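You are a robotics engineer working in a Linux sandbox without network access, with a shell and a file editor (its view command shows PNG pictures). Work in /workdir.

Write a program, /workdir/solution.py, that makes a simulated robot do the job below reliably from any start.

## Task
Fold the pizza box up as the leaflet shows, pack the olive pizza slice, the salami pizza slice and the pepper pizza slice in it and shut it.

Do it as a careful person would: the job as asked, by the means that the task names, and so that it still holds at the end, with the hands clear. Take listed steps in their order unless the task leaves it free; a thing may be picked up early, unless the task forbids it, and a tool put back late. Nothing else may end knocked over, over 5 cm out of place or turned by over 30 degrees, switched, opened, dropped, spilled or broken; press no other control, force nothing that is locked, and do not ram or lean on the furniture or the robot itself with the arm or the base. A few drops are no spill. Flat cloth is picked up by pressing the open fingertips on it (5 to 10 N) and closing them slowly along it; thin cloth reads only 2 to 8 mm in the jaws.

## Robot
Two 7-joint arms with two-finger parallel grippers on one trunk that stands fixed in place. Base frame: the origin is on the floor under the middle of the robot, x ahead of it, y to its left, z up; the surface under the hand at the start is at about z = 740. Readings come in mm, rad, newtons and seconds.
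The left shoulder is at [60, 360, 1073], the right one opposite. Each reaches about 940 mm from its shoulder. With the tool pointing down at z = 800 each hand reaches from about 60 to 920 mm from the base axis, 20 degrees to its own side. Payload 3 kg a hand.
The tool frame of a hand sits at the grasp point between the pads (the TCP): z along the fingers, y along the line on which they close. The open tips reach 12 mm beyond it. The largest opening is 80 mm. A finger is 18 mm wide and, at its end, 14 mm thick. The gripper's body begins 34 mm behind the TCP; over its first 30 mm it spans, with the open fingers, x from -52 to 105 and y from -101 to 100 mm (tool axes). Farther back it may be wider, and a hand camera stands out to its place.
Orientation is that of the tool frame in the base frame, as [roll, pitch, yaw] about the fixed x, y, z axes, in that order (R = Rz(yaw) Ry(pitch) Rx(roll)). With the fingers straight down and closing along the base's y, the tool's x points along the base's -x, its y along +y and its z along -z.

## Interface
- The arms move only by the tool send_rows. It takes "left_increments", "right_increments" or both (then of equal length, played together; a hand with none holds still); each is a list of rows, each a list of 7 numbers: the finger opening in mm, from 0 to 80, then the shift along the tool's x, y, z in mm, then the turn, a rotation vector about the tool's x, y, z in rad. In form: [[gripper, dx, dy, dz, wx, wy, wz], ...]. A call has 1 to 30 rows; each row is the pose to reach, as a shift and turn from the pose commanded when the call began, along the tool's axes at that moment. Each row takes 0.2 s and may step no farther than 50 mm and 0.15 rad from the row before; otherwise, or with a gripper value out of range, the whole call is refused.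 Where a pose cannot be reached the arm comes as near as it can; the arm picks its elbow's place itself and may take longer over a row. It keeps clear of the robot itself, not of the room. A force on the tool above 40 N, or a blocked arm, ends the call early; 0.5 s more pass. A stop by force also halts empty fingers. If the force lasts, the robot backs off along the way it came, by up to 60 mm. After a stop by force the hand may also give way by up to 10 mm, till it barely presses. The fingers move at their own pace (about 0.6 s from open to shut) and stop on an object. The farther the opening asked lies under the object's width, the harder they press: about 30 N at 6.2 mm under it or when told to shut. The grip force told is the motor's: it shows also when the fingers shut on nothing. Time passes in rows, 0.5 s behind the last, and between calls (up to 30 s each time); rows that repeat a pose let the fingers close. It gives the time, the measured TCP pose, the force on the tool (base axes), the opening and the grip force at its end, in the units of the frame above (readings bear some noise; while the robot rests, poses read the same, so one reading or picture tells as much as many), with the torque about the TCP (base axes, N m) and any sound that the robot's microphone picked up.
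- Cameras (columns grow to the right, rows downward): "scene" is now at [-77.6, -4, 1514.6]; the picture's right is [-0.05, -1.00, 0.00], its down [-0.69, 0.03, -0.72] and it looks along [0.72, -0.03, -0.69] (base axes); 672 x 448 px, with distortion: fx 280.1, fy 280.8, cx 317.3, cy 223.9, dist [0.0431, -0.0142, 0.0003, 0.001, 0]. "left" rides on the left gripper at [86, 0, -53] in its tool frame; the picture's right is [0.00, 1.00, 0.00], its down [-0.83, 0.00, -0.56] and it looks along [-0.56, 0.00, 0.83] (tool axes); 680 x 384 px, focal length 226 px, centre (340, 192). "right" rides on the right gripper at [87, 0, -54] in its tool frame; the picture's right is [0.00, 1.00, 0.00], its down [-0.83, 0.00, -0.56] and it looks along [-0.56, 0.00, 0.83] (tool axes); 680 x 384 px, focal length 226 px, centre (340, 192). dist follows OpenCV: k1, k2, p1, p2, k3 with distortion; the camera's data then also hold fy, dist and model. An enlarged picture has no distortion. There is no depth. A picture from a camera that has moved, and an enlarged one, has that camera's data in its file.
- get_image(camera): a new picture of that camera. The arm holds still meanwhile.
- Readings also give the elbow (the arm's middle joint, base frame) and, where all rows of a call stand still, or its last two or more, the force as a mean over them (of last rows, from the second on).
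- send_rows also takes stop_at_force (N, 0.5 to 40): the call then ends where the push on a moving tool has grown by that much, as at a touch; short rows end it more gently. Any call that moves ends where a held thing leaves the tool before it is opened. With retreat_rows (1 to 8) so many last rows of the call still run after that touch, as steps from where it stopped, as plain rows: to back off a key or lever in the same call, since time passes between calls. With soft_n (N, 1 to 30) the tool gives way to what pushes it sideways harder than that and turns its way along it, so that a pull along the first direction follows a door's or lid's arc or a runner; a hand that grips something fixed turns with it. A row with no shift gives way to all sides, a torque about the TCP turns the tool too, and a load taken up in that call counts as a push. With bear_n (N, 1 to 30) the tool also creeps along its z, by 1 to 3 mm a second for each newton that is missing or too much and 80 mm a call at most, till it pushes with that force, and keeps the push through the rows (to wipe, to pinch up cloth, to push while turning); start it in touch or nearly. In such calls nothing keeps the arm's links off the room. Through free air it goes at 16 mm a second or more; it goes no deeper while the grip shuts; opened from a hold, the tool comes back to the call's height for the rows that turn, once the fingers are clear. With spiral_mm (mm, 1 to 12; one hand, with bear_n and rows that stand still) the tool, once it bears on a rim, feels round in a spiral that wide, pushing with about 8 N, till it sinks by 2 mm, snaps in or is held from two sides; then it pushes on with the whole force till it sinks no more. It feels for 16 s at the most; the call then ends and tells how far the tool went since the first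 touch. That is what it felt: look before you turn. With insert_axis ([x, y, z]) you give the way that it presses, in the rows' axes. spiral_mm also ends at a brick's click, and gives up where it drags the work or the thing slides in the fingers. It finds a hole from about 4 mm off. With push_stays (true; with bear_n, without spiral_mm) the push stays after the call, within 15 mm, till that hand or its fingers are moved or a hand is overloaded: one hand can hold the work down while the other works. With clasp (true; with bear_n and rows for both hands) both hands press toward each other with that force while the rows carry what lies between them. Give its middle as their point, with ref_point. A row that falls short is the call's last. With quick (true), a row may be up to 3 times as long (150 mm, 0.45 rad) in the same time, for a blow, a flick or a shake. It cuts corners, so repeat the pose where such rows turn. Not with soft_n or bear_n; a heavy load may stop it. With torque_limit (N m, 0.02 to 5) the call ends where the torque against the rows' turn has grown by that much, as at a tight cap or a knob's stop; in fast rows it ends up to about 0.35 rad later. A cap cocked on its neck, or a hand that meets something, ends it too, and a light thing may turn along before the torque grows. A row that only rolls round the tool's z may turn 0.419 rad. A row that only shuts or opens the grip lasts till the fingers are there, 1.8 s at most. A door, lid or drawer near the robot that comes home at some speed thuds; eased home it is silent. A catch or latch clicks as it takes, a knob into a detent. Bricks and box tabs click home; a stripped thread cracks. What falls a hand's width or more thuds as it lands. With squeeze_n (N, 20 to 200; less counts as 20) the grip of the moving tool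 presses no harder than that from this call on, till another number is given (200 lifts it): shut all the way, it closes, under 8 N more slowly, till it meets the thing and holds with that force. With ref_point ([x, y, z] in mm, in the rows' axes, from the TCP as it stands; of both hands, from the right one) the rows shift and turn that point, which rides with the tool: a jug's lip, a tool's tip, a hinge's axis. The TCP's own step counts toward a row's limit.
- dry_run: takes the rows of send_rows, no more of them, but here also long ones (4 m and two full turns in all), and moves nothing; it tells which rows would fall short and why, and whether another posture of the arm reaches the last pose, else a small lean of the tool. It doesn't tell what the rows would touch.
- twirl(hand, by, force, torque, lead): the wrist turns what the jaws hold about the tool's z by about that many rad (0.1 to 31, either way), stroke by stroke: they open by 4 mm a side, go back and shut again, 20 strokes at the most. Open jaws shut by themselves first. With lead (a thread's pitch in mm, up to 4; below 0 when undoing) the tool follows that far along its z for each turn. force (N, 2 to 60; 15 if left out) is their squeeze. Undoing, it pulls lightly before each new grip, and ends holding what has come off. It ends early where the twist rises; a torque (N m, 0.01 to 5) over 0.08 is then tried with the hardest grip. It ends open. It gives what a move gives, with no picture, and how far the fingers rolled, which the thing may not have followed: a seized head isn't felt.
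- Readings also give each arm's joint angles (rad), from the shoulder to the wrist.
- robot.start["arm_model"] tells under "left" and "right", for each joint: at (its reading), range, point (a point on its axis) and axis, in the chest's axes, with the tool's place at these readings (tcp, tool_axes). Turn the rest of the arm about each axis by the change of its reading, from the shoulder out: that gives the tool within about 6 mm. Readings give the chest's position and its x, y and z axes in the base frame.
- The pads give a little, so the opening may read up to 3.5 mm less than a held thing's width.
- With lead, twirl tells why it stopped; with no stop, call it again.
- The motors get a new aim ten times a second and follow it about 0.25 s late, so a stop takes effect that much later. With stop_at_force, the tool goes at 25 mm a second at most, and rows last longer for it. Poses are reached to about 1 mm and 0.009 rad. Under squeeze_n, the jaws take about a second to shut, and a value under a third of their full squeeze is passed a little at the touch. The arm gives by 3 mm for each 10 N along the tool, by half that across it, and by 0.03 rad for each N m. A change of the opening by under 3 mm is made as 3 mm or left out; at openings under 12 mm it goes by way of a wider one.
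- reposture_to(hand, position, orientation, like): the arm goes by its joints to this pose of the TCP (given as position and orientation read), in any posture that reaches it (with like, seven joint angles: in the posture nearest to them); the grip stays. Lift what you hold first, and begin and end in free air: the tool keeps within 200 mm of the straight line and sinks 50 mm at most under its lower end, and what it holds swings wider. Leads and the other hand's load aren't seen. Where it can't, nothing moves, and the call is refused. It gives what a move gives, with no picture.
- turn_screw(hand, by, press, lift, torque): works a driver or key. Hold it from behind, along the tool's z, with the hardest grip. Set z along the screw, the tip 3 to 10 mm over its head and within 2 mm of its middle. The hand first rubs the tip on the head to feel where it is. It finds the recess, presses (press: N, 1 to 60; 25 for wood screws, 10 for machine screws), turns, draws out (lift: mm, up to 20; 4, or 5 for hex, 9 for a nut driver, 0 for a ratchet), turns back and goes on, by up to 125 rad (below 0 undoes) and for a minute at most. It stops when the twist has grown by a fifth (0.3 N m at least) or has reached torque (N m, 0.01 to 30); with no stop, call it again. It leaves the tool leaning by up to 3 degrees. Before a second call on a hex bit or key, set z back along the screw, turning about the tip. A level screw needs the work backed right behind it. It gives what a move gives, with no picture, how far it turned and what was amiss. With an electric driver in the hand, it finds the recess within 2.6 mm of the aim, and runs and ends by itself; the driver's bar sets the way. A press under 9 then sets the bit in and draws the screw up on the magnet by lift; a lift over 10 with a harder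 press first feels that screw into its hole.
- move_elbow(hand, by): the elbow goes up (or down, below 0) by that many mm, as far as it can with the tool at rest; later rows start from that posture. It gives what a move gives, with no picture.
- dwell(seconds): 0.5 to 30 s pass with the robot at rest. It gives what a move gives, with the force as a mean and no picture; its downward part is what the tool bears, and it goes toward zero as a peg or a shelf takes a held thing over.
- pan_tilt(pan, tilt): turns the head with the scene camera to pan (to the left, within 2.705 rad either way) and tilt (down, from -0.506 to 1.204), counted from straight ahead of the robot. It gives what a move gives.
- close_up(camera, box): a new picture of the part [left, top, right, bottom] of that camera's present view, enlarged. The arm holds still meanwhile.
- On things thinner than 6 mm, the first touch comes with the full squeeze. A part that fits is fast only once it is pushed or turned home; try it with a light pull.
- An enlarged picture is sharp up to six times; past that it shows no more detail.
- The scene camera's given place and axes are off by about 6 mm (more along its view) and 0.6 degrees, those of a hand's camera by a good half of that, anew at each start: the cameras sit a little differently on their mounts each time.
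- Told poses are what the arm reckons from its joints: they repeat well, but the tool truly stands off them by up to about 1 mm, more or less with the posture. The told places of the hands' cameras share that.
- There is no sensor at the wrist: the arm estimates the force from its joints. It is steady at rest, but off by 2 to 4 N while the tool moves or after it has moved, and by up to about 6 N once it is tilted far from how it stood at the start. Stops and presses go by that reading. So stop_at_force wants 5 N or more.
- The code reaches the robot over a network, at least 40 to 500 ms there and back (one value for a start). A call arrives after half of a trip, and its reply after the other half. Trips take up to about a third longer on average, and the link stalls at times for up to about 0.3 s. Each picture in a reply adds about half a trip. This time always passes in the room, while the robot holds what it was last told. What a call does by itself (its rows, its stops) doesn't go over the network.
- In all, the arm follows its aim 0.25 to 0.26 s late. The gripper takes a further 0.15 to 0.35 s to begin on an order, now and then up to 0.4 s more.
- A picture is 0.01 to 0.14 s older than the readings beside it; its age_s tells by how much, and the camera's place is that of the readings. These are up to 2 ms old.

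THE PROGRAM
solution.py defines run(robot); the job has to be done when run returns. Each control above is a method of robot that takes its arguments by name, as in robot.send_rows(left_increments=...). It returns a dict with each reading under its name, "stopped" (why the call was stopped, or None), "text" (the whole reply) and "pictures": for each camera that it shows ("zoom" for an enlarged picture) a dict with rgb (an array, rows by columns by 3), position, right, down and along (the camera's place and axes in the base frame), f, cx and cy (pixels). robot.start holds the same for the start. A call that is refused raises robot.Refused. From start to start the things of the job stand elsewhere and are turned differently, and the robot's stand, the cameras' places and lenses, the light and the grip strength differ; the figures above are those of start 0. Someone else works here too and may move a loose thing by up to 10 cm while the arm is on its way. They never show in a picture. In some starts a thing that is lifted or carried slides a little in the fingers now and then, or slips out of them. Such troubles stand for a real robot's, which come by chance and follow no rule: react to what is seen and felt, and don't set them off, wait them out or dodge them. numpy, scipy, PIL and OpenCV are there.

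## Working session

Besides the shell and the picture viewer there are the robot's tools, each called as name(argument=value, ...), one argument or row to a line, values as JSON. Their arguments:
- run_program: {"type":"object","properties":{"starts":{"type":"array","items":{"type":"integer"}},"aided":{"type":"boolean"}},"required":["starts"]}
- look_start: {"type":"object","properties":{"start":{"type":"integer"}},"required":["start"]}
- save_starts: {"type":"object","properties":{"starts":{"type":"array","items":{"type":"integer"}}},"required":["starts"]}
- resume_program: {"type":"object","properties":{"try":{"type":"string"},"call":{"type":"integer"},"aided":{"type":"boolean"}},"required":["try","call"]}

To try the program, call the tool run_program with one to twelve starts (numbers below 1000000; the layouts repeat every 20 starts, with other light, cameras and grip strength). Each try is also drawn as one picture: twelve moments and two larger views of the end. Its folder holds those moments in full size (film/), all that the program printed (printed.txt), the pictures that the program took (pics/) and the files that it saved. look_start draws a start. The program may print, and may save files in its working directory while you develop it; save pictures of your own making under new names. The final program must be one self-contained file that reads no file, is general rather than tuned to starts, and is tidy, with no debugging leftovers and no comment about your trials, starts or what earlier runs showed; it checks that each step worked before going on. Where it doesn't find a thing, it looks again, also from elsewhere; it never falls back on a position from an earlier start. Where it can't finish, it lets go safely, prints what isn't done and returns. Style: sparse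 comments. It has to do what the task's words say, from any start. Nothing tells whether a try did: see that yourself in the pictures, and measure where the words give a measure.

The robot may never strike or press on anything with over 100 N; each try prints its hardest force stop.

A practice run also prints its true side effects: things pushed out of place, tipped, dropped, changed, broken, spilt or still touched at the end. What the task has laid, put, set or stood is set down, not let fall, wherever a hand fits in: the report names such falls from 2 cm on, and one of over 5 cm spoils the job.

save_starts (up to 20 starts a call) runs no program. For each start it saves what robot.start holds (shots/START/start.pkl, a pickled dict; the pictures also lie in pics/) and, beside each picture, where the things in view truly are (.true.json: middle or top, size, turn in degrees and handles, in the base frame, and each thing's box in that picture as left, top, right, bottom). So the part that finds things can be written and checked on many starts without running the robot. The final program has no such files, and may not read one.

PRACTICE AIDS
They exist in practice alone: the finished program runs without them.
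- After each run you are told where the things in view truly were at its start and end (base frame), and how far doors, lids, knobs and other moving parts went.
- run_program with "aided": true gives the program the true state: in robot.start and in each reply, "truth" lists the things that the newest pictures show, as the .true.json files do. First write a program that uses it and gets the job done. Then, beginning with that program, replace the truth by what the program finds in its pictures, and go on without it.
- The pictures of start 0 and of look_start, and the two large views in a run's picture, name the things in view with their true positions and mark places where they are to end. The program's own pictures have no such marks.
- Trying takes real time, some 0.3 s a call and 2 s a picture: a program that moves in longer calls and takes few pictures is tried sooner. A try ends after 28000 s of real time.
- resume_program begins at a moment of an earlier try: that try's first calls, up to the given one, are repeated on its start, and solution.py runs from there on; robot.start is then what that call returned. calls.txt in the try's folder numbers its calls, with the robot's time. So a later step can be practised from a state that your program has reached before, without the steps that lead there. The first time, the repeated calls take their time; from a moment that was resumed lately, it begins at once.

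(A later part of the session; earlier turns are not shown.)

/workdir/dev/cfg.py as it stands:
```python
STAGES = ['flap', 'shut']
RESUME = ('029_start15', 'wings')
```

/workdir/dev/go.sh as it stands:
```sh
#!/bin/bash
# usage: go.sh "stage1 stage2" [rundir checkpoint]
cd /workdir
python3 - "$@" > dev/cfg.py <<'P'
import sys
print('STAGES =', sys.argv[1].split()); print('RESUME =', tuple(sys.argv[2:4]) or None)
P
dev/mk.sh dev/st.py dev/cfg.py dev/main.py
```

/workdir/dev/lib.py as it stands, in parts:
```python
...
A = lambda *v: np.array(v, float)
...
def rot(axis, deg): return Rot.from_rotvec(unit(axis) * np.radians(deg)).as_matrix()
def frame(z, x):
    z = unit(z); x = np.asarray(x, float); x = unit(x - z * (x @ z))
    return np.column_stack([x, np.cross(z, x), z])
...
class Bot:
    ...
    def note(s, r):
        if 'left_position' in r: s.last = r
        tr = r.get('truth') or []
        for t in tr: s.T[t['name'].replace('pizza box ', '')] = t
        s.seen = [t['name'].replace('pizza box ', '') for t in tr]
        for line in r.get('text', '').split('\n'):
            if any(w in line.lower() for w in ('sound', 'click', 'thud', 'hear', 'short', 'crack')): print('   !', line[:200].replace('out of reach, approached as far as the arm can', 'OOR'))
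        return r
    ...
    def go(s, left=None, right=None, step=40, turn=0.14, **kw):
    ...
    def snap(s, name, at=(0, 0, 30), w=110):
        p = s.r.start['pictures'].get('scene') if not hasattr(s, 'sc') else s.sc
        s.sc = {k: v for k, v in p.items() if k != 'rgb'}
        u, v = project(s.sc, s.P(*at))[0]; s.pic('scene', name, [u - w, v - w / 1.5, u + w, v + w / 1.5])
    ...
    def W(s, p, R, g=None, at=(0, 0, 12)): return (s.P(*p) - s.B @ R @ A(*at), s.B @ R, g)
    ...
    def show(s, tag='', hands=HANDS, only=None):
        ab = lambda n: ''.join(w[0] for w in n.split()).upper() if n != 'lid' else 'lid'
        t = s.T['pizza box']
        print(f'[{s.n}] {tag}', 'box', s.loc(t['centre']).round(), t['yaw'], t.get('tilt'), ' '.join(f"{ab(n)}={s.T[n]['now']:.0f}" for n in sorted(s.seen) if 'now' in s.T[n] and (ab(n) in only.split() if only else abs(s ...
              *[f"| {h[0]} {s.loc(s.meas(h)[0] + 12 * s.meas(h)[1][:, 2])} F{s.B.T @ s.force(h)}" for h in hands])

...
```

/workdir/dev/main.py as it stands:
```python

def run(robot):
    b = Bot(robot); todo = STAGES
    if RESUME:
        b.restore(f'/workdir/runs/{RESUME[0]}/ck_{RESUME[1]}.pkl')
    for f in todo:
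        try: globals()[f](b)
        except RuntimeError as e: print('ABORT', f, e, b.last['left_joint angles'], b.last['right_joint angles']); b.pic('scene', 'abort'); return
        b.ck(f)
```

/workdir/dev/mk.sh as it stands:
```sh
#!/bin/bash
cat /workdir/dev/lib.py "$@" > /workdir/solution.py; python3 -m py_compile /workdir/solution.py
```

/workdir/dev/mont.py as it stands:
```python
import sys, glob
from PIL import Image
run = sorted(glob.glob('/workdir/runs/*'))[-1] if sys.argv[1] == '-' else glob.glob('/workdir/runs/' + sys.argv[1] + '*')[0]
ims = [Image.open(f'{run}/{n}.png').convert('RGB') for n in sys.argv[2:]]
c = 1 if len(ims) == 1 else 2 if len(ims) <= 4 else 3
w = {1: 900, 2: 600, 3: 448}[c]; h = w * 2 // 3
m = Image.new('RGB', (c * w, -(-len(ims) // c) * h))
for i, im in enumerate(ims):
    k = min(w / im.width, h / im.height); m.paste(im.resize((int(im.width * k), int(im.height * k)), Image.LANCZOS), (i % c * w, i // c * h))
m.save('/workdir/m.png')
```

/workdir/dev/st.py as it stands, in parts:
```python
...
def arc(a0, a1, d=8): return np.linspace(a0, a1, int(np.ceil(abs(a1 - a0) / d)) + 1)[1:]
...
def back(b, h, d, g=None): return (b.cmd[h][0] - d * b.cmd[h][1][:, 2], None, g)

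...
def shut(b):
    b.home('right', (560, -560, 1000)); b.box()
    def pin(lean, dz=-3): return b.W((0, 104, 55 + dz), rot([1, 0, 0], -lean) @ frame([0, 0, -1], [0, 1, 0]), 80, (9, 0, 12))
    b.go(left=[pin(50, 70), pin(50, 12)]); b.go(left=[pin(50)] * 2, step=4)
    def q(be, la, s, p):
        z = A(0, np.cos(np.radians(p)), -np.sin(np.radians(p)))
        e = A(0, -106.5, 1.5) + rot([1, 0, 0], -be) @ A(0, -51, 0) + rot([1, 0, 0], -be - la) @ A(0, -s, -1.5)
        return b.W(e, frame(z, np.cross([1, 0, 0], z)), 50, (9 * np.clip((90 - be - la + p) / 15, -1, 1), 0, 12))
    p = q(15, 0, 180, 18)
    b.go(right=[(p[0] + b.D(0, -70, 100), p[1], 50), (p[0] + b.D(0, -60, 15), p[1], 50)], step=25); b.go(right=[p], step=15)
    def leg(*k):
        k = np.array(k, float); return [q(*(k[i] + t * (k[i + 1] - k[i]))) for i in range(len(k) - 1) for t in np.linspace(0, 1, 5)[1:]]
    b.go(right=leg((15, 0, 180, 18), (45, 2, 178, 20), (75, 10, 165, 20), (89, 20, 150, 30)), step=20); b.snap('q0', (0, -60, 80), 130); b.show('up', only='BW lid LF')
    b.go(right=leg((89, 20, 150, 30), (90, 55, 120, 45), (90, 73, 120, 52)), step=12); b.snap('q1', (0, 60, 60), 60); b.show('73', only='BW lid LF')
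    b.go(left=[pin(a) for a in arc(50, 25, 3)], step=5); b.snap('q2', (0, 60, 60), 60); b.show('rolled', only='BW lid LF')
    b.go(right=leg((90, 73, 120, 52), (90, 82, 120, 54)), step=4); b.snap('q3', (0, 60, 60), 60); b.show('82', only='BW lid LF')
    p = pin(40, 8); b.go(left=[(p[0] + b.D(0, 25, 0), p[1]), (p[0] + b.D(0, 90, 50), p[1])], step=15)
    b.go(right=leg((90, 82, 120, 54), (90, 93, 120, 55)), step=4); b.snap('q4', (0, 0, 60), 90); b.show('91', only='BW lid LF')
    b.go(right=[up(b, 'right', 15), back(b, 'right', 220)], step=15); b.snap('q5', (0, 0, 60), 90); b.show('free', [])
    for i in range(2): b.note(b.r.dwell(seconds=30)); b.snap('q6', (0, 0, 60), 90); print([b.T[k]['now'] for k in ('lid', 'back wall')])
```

```bash
cd /workdir && python3 dev/mont.py - q1 q2 q3 q4; grep -n "stopped" runs/036_start15/printed.txt
```

```text
7:   stopped: stopped in row 12 (right hand): the force on the tool passed its limit at 40 N (the readin
10:   stopped: stopped in row 5 (right hand): the force on the tool passed its limit at 42 N (the reading
```

View /workdir/m.png

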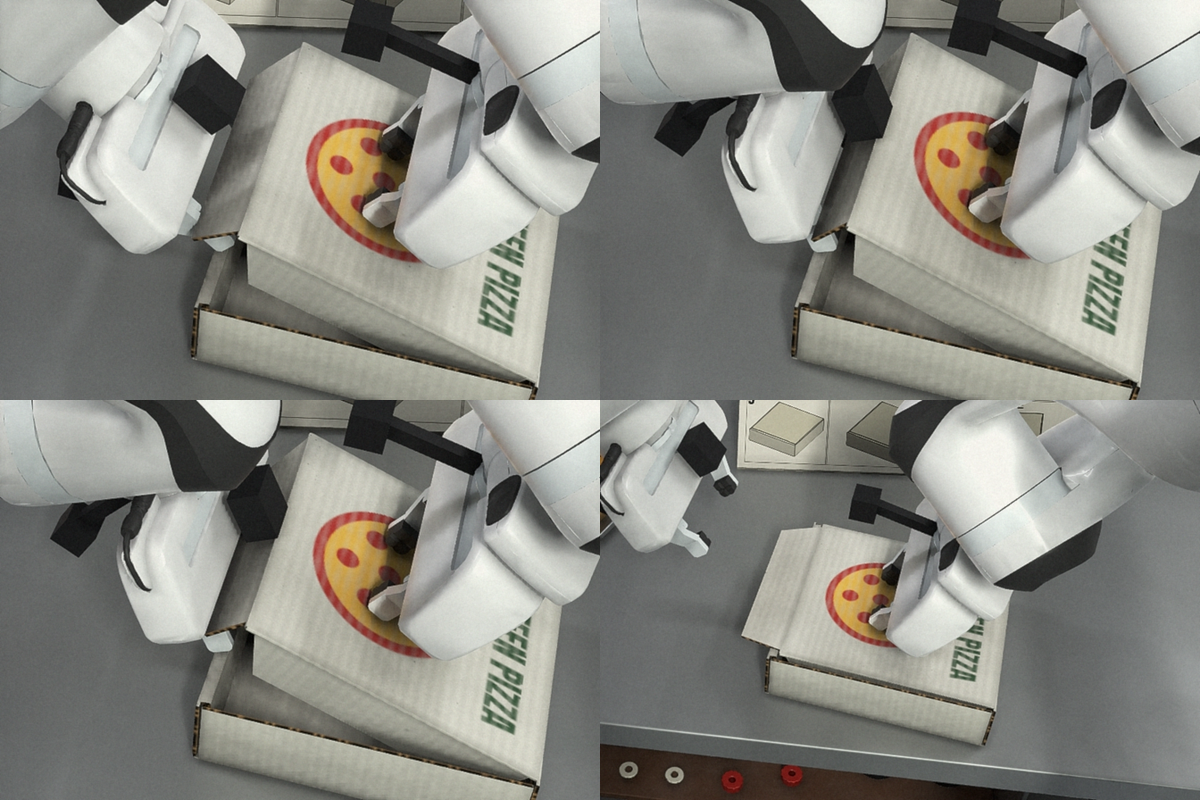

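```bash
cd /workdir
python3 - <<'E'
s=open('dev/st.py').read()
a=s.index("    b.go(right=leg((89, 20, 150, 30)"); e=s.index("def test1") if "def test1" in s else len(s)
s=s[:a].replace("frame(z, np.cross([1, 0, 0], z)), 50,","frame(z, np.cross([1, 0, 0], z)), 0,").replace("p[1], 50)","p[1], 0)")+'''    b.go(right=leg((89, 20, 150, 30), (90, 58, 125, 52)), step=12)
    def straddle(ph, g=80, p=62, s=71):
        z = A(0, np.cos(np.radians(p)), -np.sin(np.radians(p))); R = frame(z, [-1, 0, 0]); t = np.radians(ph)
        return b.W((0, -106.5 + s * np.cos(t) - 1.5 * np.sin(t), 52.5 + s * np.sin(t) + 1.5 * np.cos(t)), R, g, (0, np.sign(R[1, 1]) * g / 2, 12))
    def L(y, z, lean=35): return b.W((0, y, z), rot([1, 0, 0], -lean) @ frame([0, 0, -1], [0, 1, 0]), 80, (-9, 0, 12))
    b.go(left=[pin(50, 8), L(150, 85)], step=15)
    b.go(right=[straddle(32, 0, 70, 118), straddle(30, 0, 70, 100)] + [straddle(28, g, 70, 100 - g * .33) for g in (20, 40, 60, 80, 80)], step=8); b.snap('q0', (0, 0, 60), 80); b.show('strad', only='BW lid LF')
    b.go(right=[straddle(22, p=66), straddle(15), straddle(15)], step=5); b.snap('q1', (0, 0, 60), 80); b.show('15', only='BW lid LF')
    def push(ph, a, r=21):
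        t, g = np.radians([ph, ph + 90 - a]); return L(-106.5 + 202.5 * np.cos(t) + r * np.sin(g) + 1.5 * np.cos(g), 52.5 + 202.5 * np.sin(t) - r * np.cos(g) + 1.5 * np.sin(g))
    b.go(left=[L(118, 92)] + [push(15, a) for a in arc(62, 108, 6)] + [push(15, 108)], step=5); b.snap('q2', (0, 60, 60), 60); b.show('pushed', only='BW lid LF')
    b.go(left=[push(t, 93 + t) for t in arc(15, 9.5, 1)], right=[straddle(t) for t in arc(15, 9.5, 1)], step=5); b.snap('q3', (0, 60, 60), 60); b.show('down', only='BW lid LF')
    b.go(left=[L(105, 70), L(125, 80), L(125, 110), L(70, 110)], step=8); b.snap('q4', (0, 60, 60), 60); b.show('off', only='BW lid LF')
    b.go(left=[L(70, 90), L(72, 60), L(72, 60)], right=[None, straddle(8), straddle(8)], step=5); b.snap('q5', (0, 0, 60), 90); b.show('home', only='BW lid LF')
    b.go(left=[L(72, 70), back(b, 'left', 200)], right=[back(b, 'right', 15), back(b, 'right', 220)], step=15); b.snap('q6', (0, 0, 60), 90); b.show('free', [])
    for i in range(2): b.note(b.r.dwell(seconds=30)); b.snap('q7', (0, 0, 60), 90); print([b.T[k]['now'] for k in ('lid', 'back wall')])
'''
open('dev/st.py','w').write(s)
E
dev/go.sh "shut" 036_start15 flap; grep -n " 372" runs/036_start15/calls.txt
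```

```text
154:154 372.5 s send_rows
155:155 372.9 s close_up
```

```bash
cd /workdir && cat dev/lib.py
```

```text
import json
import numpy as np
import cv2
from PIL import Image
from scipy.spatial.transform import Rotation as Rot

HANDS = ('left', 'right')
A = lambda *v: np.array(v, float)
def unit(v): v = np.asarray(v, float); return v / np.linalg.norm(v)
def rot(axis, deg): return Rot.from_rotvec(unit(axis) * np.radians(deg)).as_matrix()
def frame(z, x):
    z = unit(z); x = np.asarray(x, float); x = unit(x - z * (x @ z))
    return np.column_stack([x, np.cross(z, x), z])
DOWN = frame([0, 0, -1], [-1, 0, 0])
np.set_printoptions(precision=1, suppress=True, linewidth=200)

class Bot:
    def __init__(s, robot):
        s.r = robot; s.last = robot.start; s.cmd = {}; s.grip = {}; s.T = {}; s.n = 0
        s.note(robot.start)
        for h in HANDS:
            s.cmd[h] = s.meas(h); s.grip[h] = float(np.clip(s.last[h + '_finger_gap'], 0, 80))
            if s.grip[h] < 1.5: s.grip[h] = 0
    def note(s, r):
        if 'left_position' in r: s.last = r
        tr = r.get('truth') or []
        for t in tr: s.T[t['name'].replace('pizza box ', '')] = t
        s.seen = [t['name'].replace('pizza box ', '') for t in tr]
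        for line in r.get('text', '').split('\n'):
            if any(w in line.lower() for w in ('sound', 'click', 'thud', 'hear', 'short', 'crack')): print('   !', line[:200].replace('out of reach, approached as far as the arm can', 'OOR'))
        return r
    def meas(s, h):
        return np.array(s.last[h + '_position'], float), Rot.from_euler('xyz', s.last[h + '_orientation']).as_matrix()
    def sync(s, h):
        e = s.meas(h)[0] - s.cmd[h][0]
        if np.linalg.norm(e) > 2: print('   sync', h, e); s.cmd[h] = s.meas(h)
    def force(s, h): return np.array(s.last[h + '_ft_force'])
    def dense(s, paths, step, turn):
        n = max(len(p) for p in paths.values())
        cur = {h: (*s.cmd[h], s.grip[h]) for h in paths}; out = {h: [] for h in paths}
        for i in range(n):
            nxt = {}
            for h, p in paths.items():
                w = p[i] if i < len(p) and p[i] is not None else cur[h]
                nxt[h] = (cur[h][0] if w[0] is None else np.asarray(w[0], float), cur[h][1] if len(w) < 2 or w[1] is None else w[1], cur[h][2] if len(w) < 3 or w[2] is None else w[2])
            rv = {h: Rot.from_matrix(cur[h][1].T @ nxt[h][1]).as_rotvec() for h in paths}
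            k = max(1, *[int(np.ceil(max(np.linalg.norm(nxt[h][0] - cur[h][0]) / step, np.linalg.norm(rv[h]) / turn) - 1e-6)) for h in paths])
            for j in range(1, k + 1):
                for h in paths:
                    out[h].append((cur[h][0] + (nxt[h][0] - cur[h][0]) * j / k, cur[h][1] @ Rot.from_rotvec(rv[h] * j / k).as_matrix(), nxt[h][2]))
            cur = nxt
        return out
    def rows(s, h, poses):
        p0, R0 = s.cmd[h]
        return [[float(g), *map(float, R0.T @ (p - p0)), *map(float, Rot.from_matrix(R0.T @ R).as_rotvec())] for p, R, g in poses]
    def go(s, left=None, right=None, step=40, turn=0.14, **kw):
        paths = {h: p for h, p in (('left', left), ('right', right)) if p}
        d = s.dense(paths, step, turn); n = len(next(iter(d.values())))
        i = -30
        while i + 30 < n:
            i += 30
            r = s.note(s.r.send_rows(**{h + '_increments': s.rows(h, d[h][i:i + 30]) for h in d}, **kw)); s.n += 1
            for h in d:
                w = d[h][min(i + 29, n - 1)]; s.cmd[h] = w[:2]; s.grip[h] = w[2]
            if r['stopped']:
                print('   stopped:', r['stopped'][:90])
                for h in d: s.cmd[h] = s.meas(h)
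                if 'left the tool' in r['stopped']:
                    i += max(1, int(r['stopped'].split('row ')[1].split()[0]) - 1) - 30; continue
                return r
            for h in d:
                if h + ' hand out of reach' in r['text'] and np.linalg.norm(s.meas(h)[0] - s.cmd[h][0]) > 3:
                    s.cmd[h] = s.meas(h); raise RuntimeError('reach')
        return r
    def home(s, h, p=None, R=DOWN, like=None):
        p = A(520, 250 if h == 'left' else -300, 1050) if p is None else np.asarray(p, float)
        s.note(s.r.reposture_to(hand=h, position=list(map(float, p)), orientation=Rot.from_matrix(R).as_euler('xyz').tolist(), like=like or [0, 0, 0, 2.2, 0, 1.0, 0])); s.cmd[h] = (p, R)
    def one(s, h, path, **kw): return s.go(**{h: path}, **kw)
    def pic(s, cam, name=None, box=None):
        r = s.note(s.r.close_up(camera=cam, box=[int(b) for b in box]) if box is not None else s.r.get_image(camera=cam)); s.n += 1
        p = r['pictures']['zoom' if box is not None else cam]
        if name:
            Image.fromarray(p['rgb']).save(name + '.png')
            json.dump({k: (v.tolist() if hasattr(v, 'tolist') else v) for k, v in p.items() if k != 'rgb'}, open(name + '.json', 'w'))
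        return p
    def box(s):
        t = s.T['pizza box']; yaw = t['yaw'] - 180
        m = [(A(0, 0), t['centre'])] + [(A(*v), s.T[k]['pivot']) for k, v in (('right side', (-101.5, 0)), ('left side', (101.5, 0)), ('front wall', (0, 106.5)), ('back wall', (0, -106.5))) if k in s.seen]
        a = np.array([x[0] for x in m]); w = np.array([x[1][:2] for x in m])
        if len(m) > 3:
            a0, w0 = a - a.mean(0), w - w.mean(0); y2 = np.degrees(np.arctan2((a0[:, 0] * w0[:, 1] - a0[:, 1] * w0[:, 0]).sum(), (a0 * w0).sum()))
            yaw += ((y2 - yaw + 180) % 360 - 180) / 2
        s.B = rot([0, 0, 1], yaw); s.c = A(*(w.mean(0) - s.B[:2, :2] @ a.mean(0)), 740)
    def ck(s, name):
        import pickle
        pickle.dump({k: v for k, v in s.__dict__.items() if k not in ('r', 'last')}, open(f'ck_{name}.pkl', 'wb')); print(f'== checkpoint {name} t={s.last["time_s"]}')
    def restore(s, path):
        import pickle
        T, cmd, grip = s.T, s.cmd, s.grip; s.__dict__.update(pickle.load(open(path, 'rb'))); s.T.update(T)
        for h in HANDS:
            if np.linalg.norm(cmd[h][0] - s.cmd[h][0]) > 25: s.cmd[h] = cmd[h]; s.grip[h] = grip[h]
    def snap(s, name, at=(0, 0, 30), w=110):
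        p = s.r.start['pictures'].get('scene') if not hasattr(s, 'sc') else s.sc
        s.sc = {k: v for k, v in p.items() if k != 'rgb'}
        u, v = project(s.sc, s.P(*at))[0]; s.pic('scene', name, [u - w, v - w / 1.5, u + w, v + w / 1.5])
    def P(s, x, y, z): return s.c + s.B @ A(x, y, z)
    def D(s, x, y, z): return s.B @ A(x, y, z)
    def W(s, p, R, g=None, at=(0, 0, 12)): return (s.P(*p) - s.B @ R @ A(*at), s.B @ R, g)
    def loc(s, p): return s.B.T @ (np.asarray(p) - s.c)
    def show(s, tag='', hands=HANDS, only=None):
        ab = lambda n: ''.join(w[0] for w in n.split()).upper() if n != 'lid' else 'lid'
        t = s.T['pizza box']
        print(f'[{s.n}] {tag}', 'box', s.loc(t['centre']).round(), t['yaw'], t.get('tilt'), ' '.join(f"{ab(n)}={s.T[n]['now']:.0f}" for n in sorted(s.seen) if 'now' in s.T[n] and (ab(n) in only.split() if only else abs(s.T[n]['now']) >= 1)),
              *[f"| {h[0]} {s.loc(s.meas(h)[0] + 12 * s.meas(h)[1][:, 2])} F{s.B.T @ s.force(h)}" for h in hands])

def project(p, P):
    d = np.atleast_2d(P) - p['position']
    x, y, z = d @ p['right'], d @ p['down'], d @ p['along']
    x, y = x / z, y / z
    if 'dist' in p:
        k1, k2, p1, p2, k3 = p['dist']; r2 = x * x + y * y; k = 1 + k1 * r2 + k2 * r2 ** 2 + k3 * r2 ** 3
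        x, y = x * k + 2 * p1 * x * y + p2 * (r2 + 2 * x * x), y * k + p1 * (r2 + 2 * y * y) + 2 * p2 * x * y
    return np.column_stack([p['cx'] + p['f'] * x, p['cy'] + p.get('fy', p['f']) * y])

def wall(s, a, y, t=0, r=38, cam=1, hx=101.5):
    Q = rot([0, 1, 0], -s * a); d = Q @ A(s, 0, 0)
    z = -d * np.cos(np.radians(t)) - A(0, 1, 0) * np.sin(np.radians(t))
    return A(s * hx, y, 1.5) + r * d, frame(z, A(0, cam, 0))
def probe(b, tag, **paths):
    d = b.dense(paths, 1e9, 1.0)
    try: t = b.r.dry_run(**{h + '_increments': b.rows(h, d[h]) for h in d})['text']
    except Exception as e: t = repr(e)
    t = ' '.join(l for l in t.split('\n') if not l.split(':')[0].endswith(('time_s', 'position', 'orientation', 'force', 'torque', 'gap', 'angles', 'elbow', 'axes', 'tilt')))
    print(tag, '>', t[:230])
```

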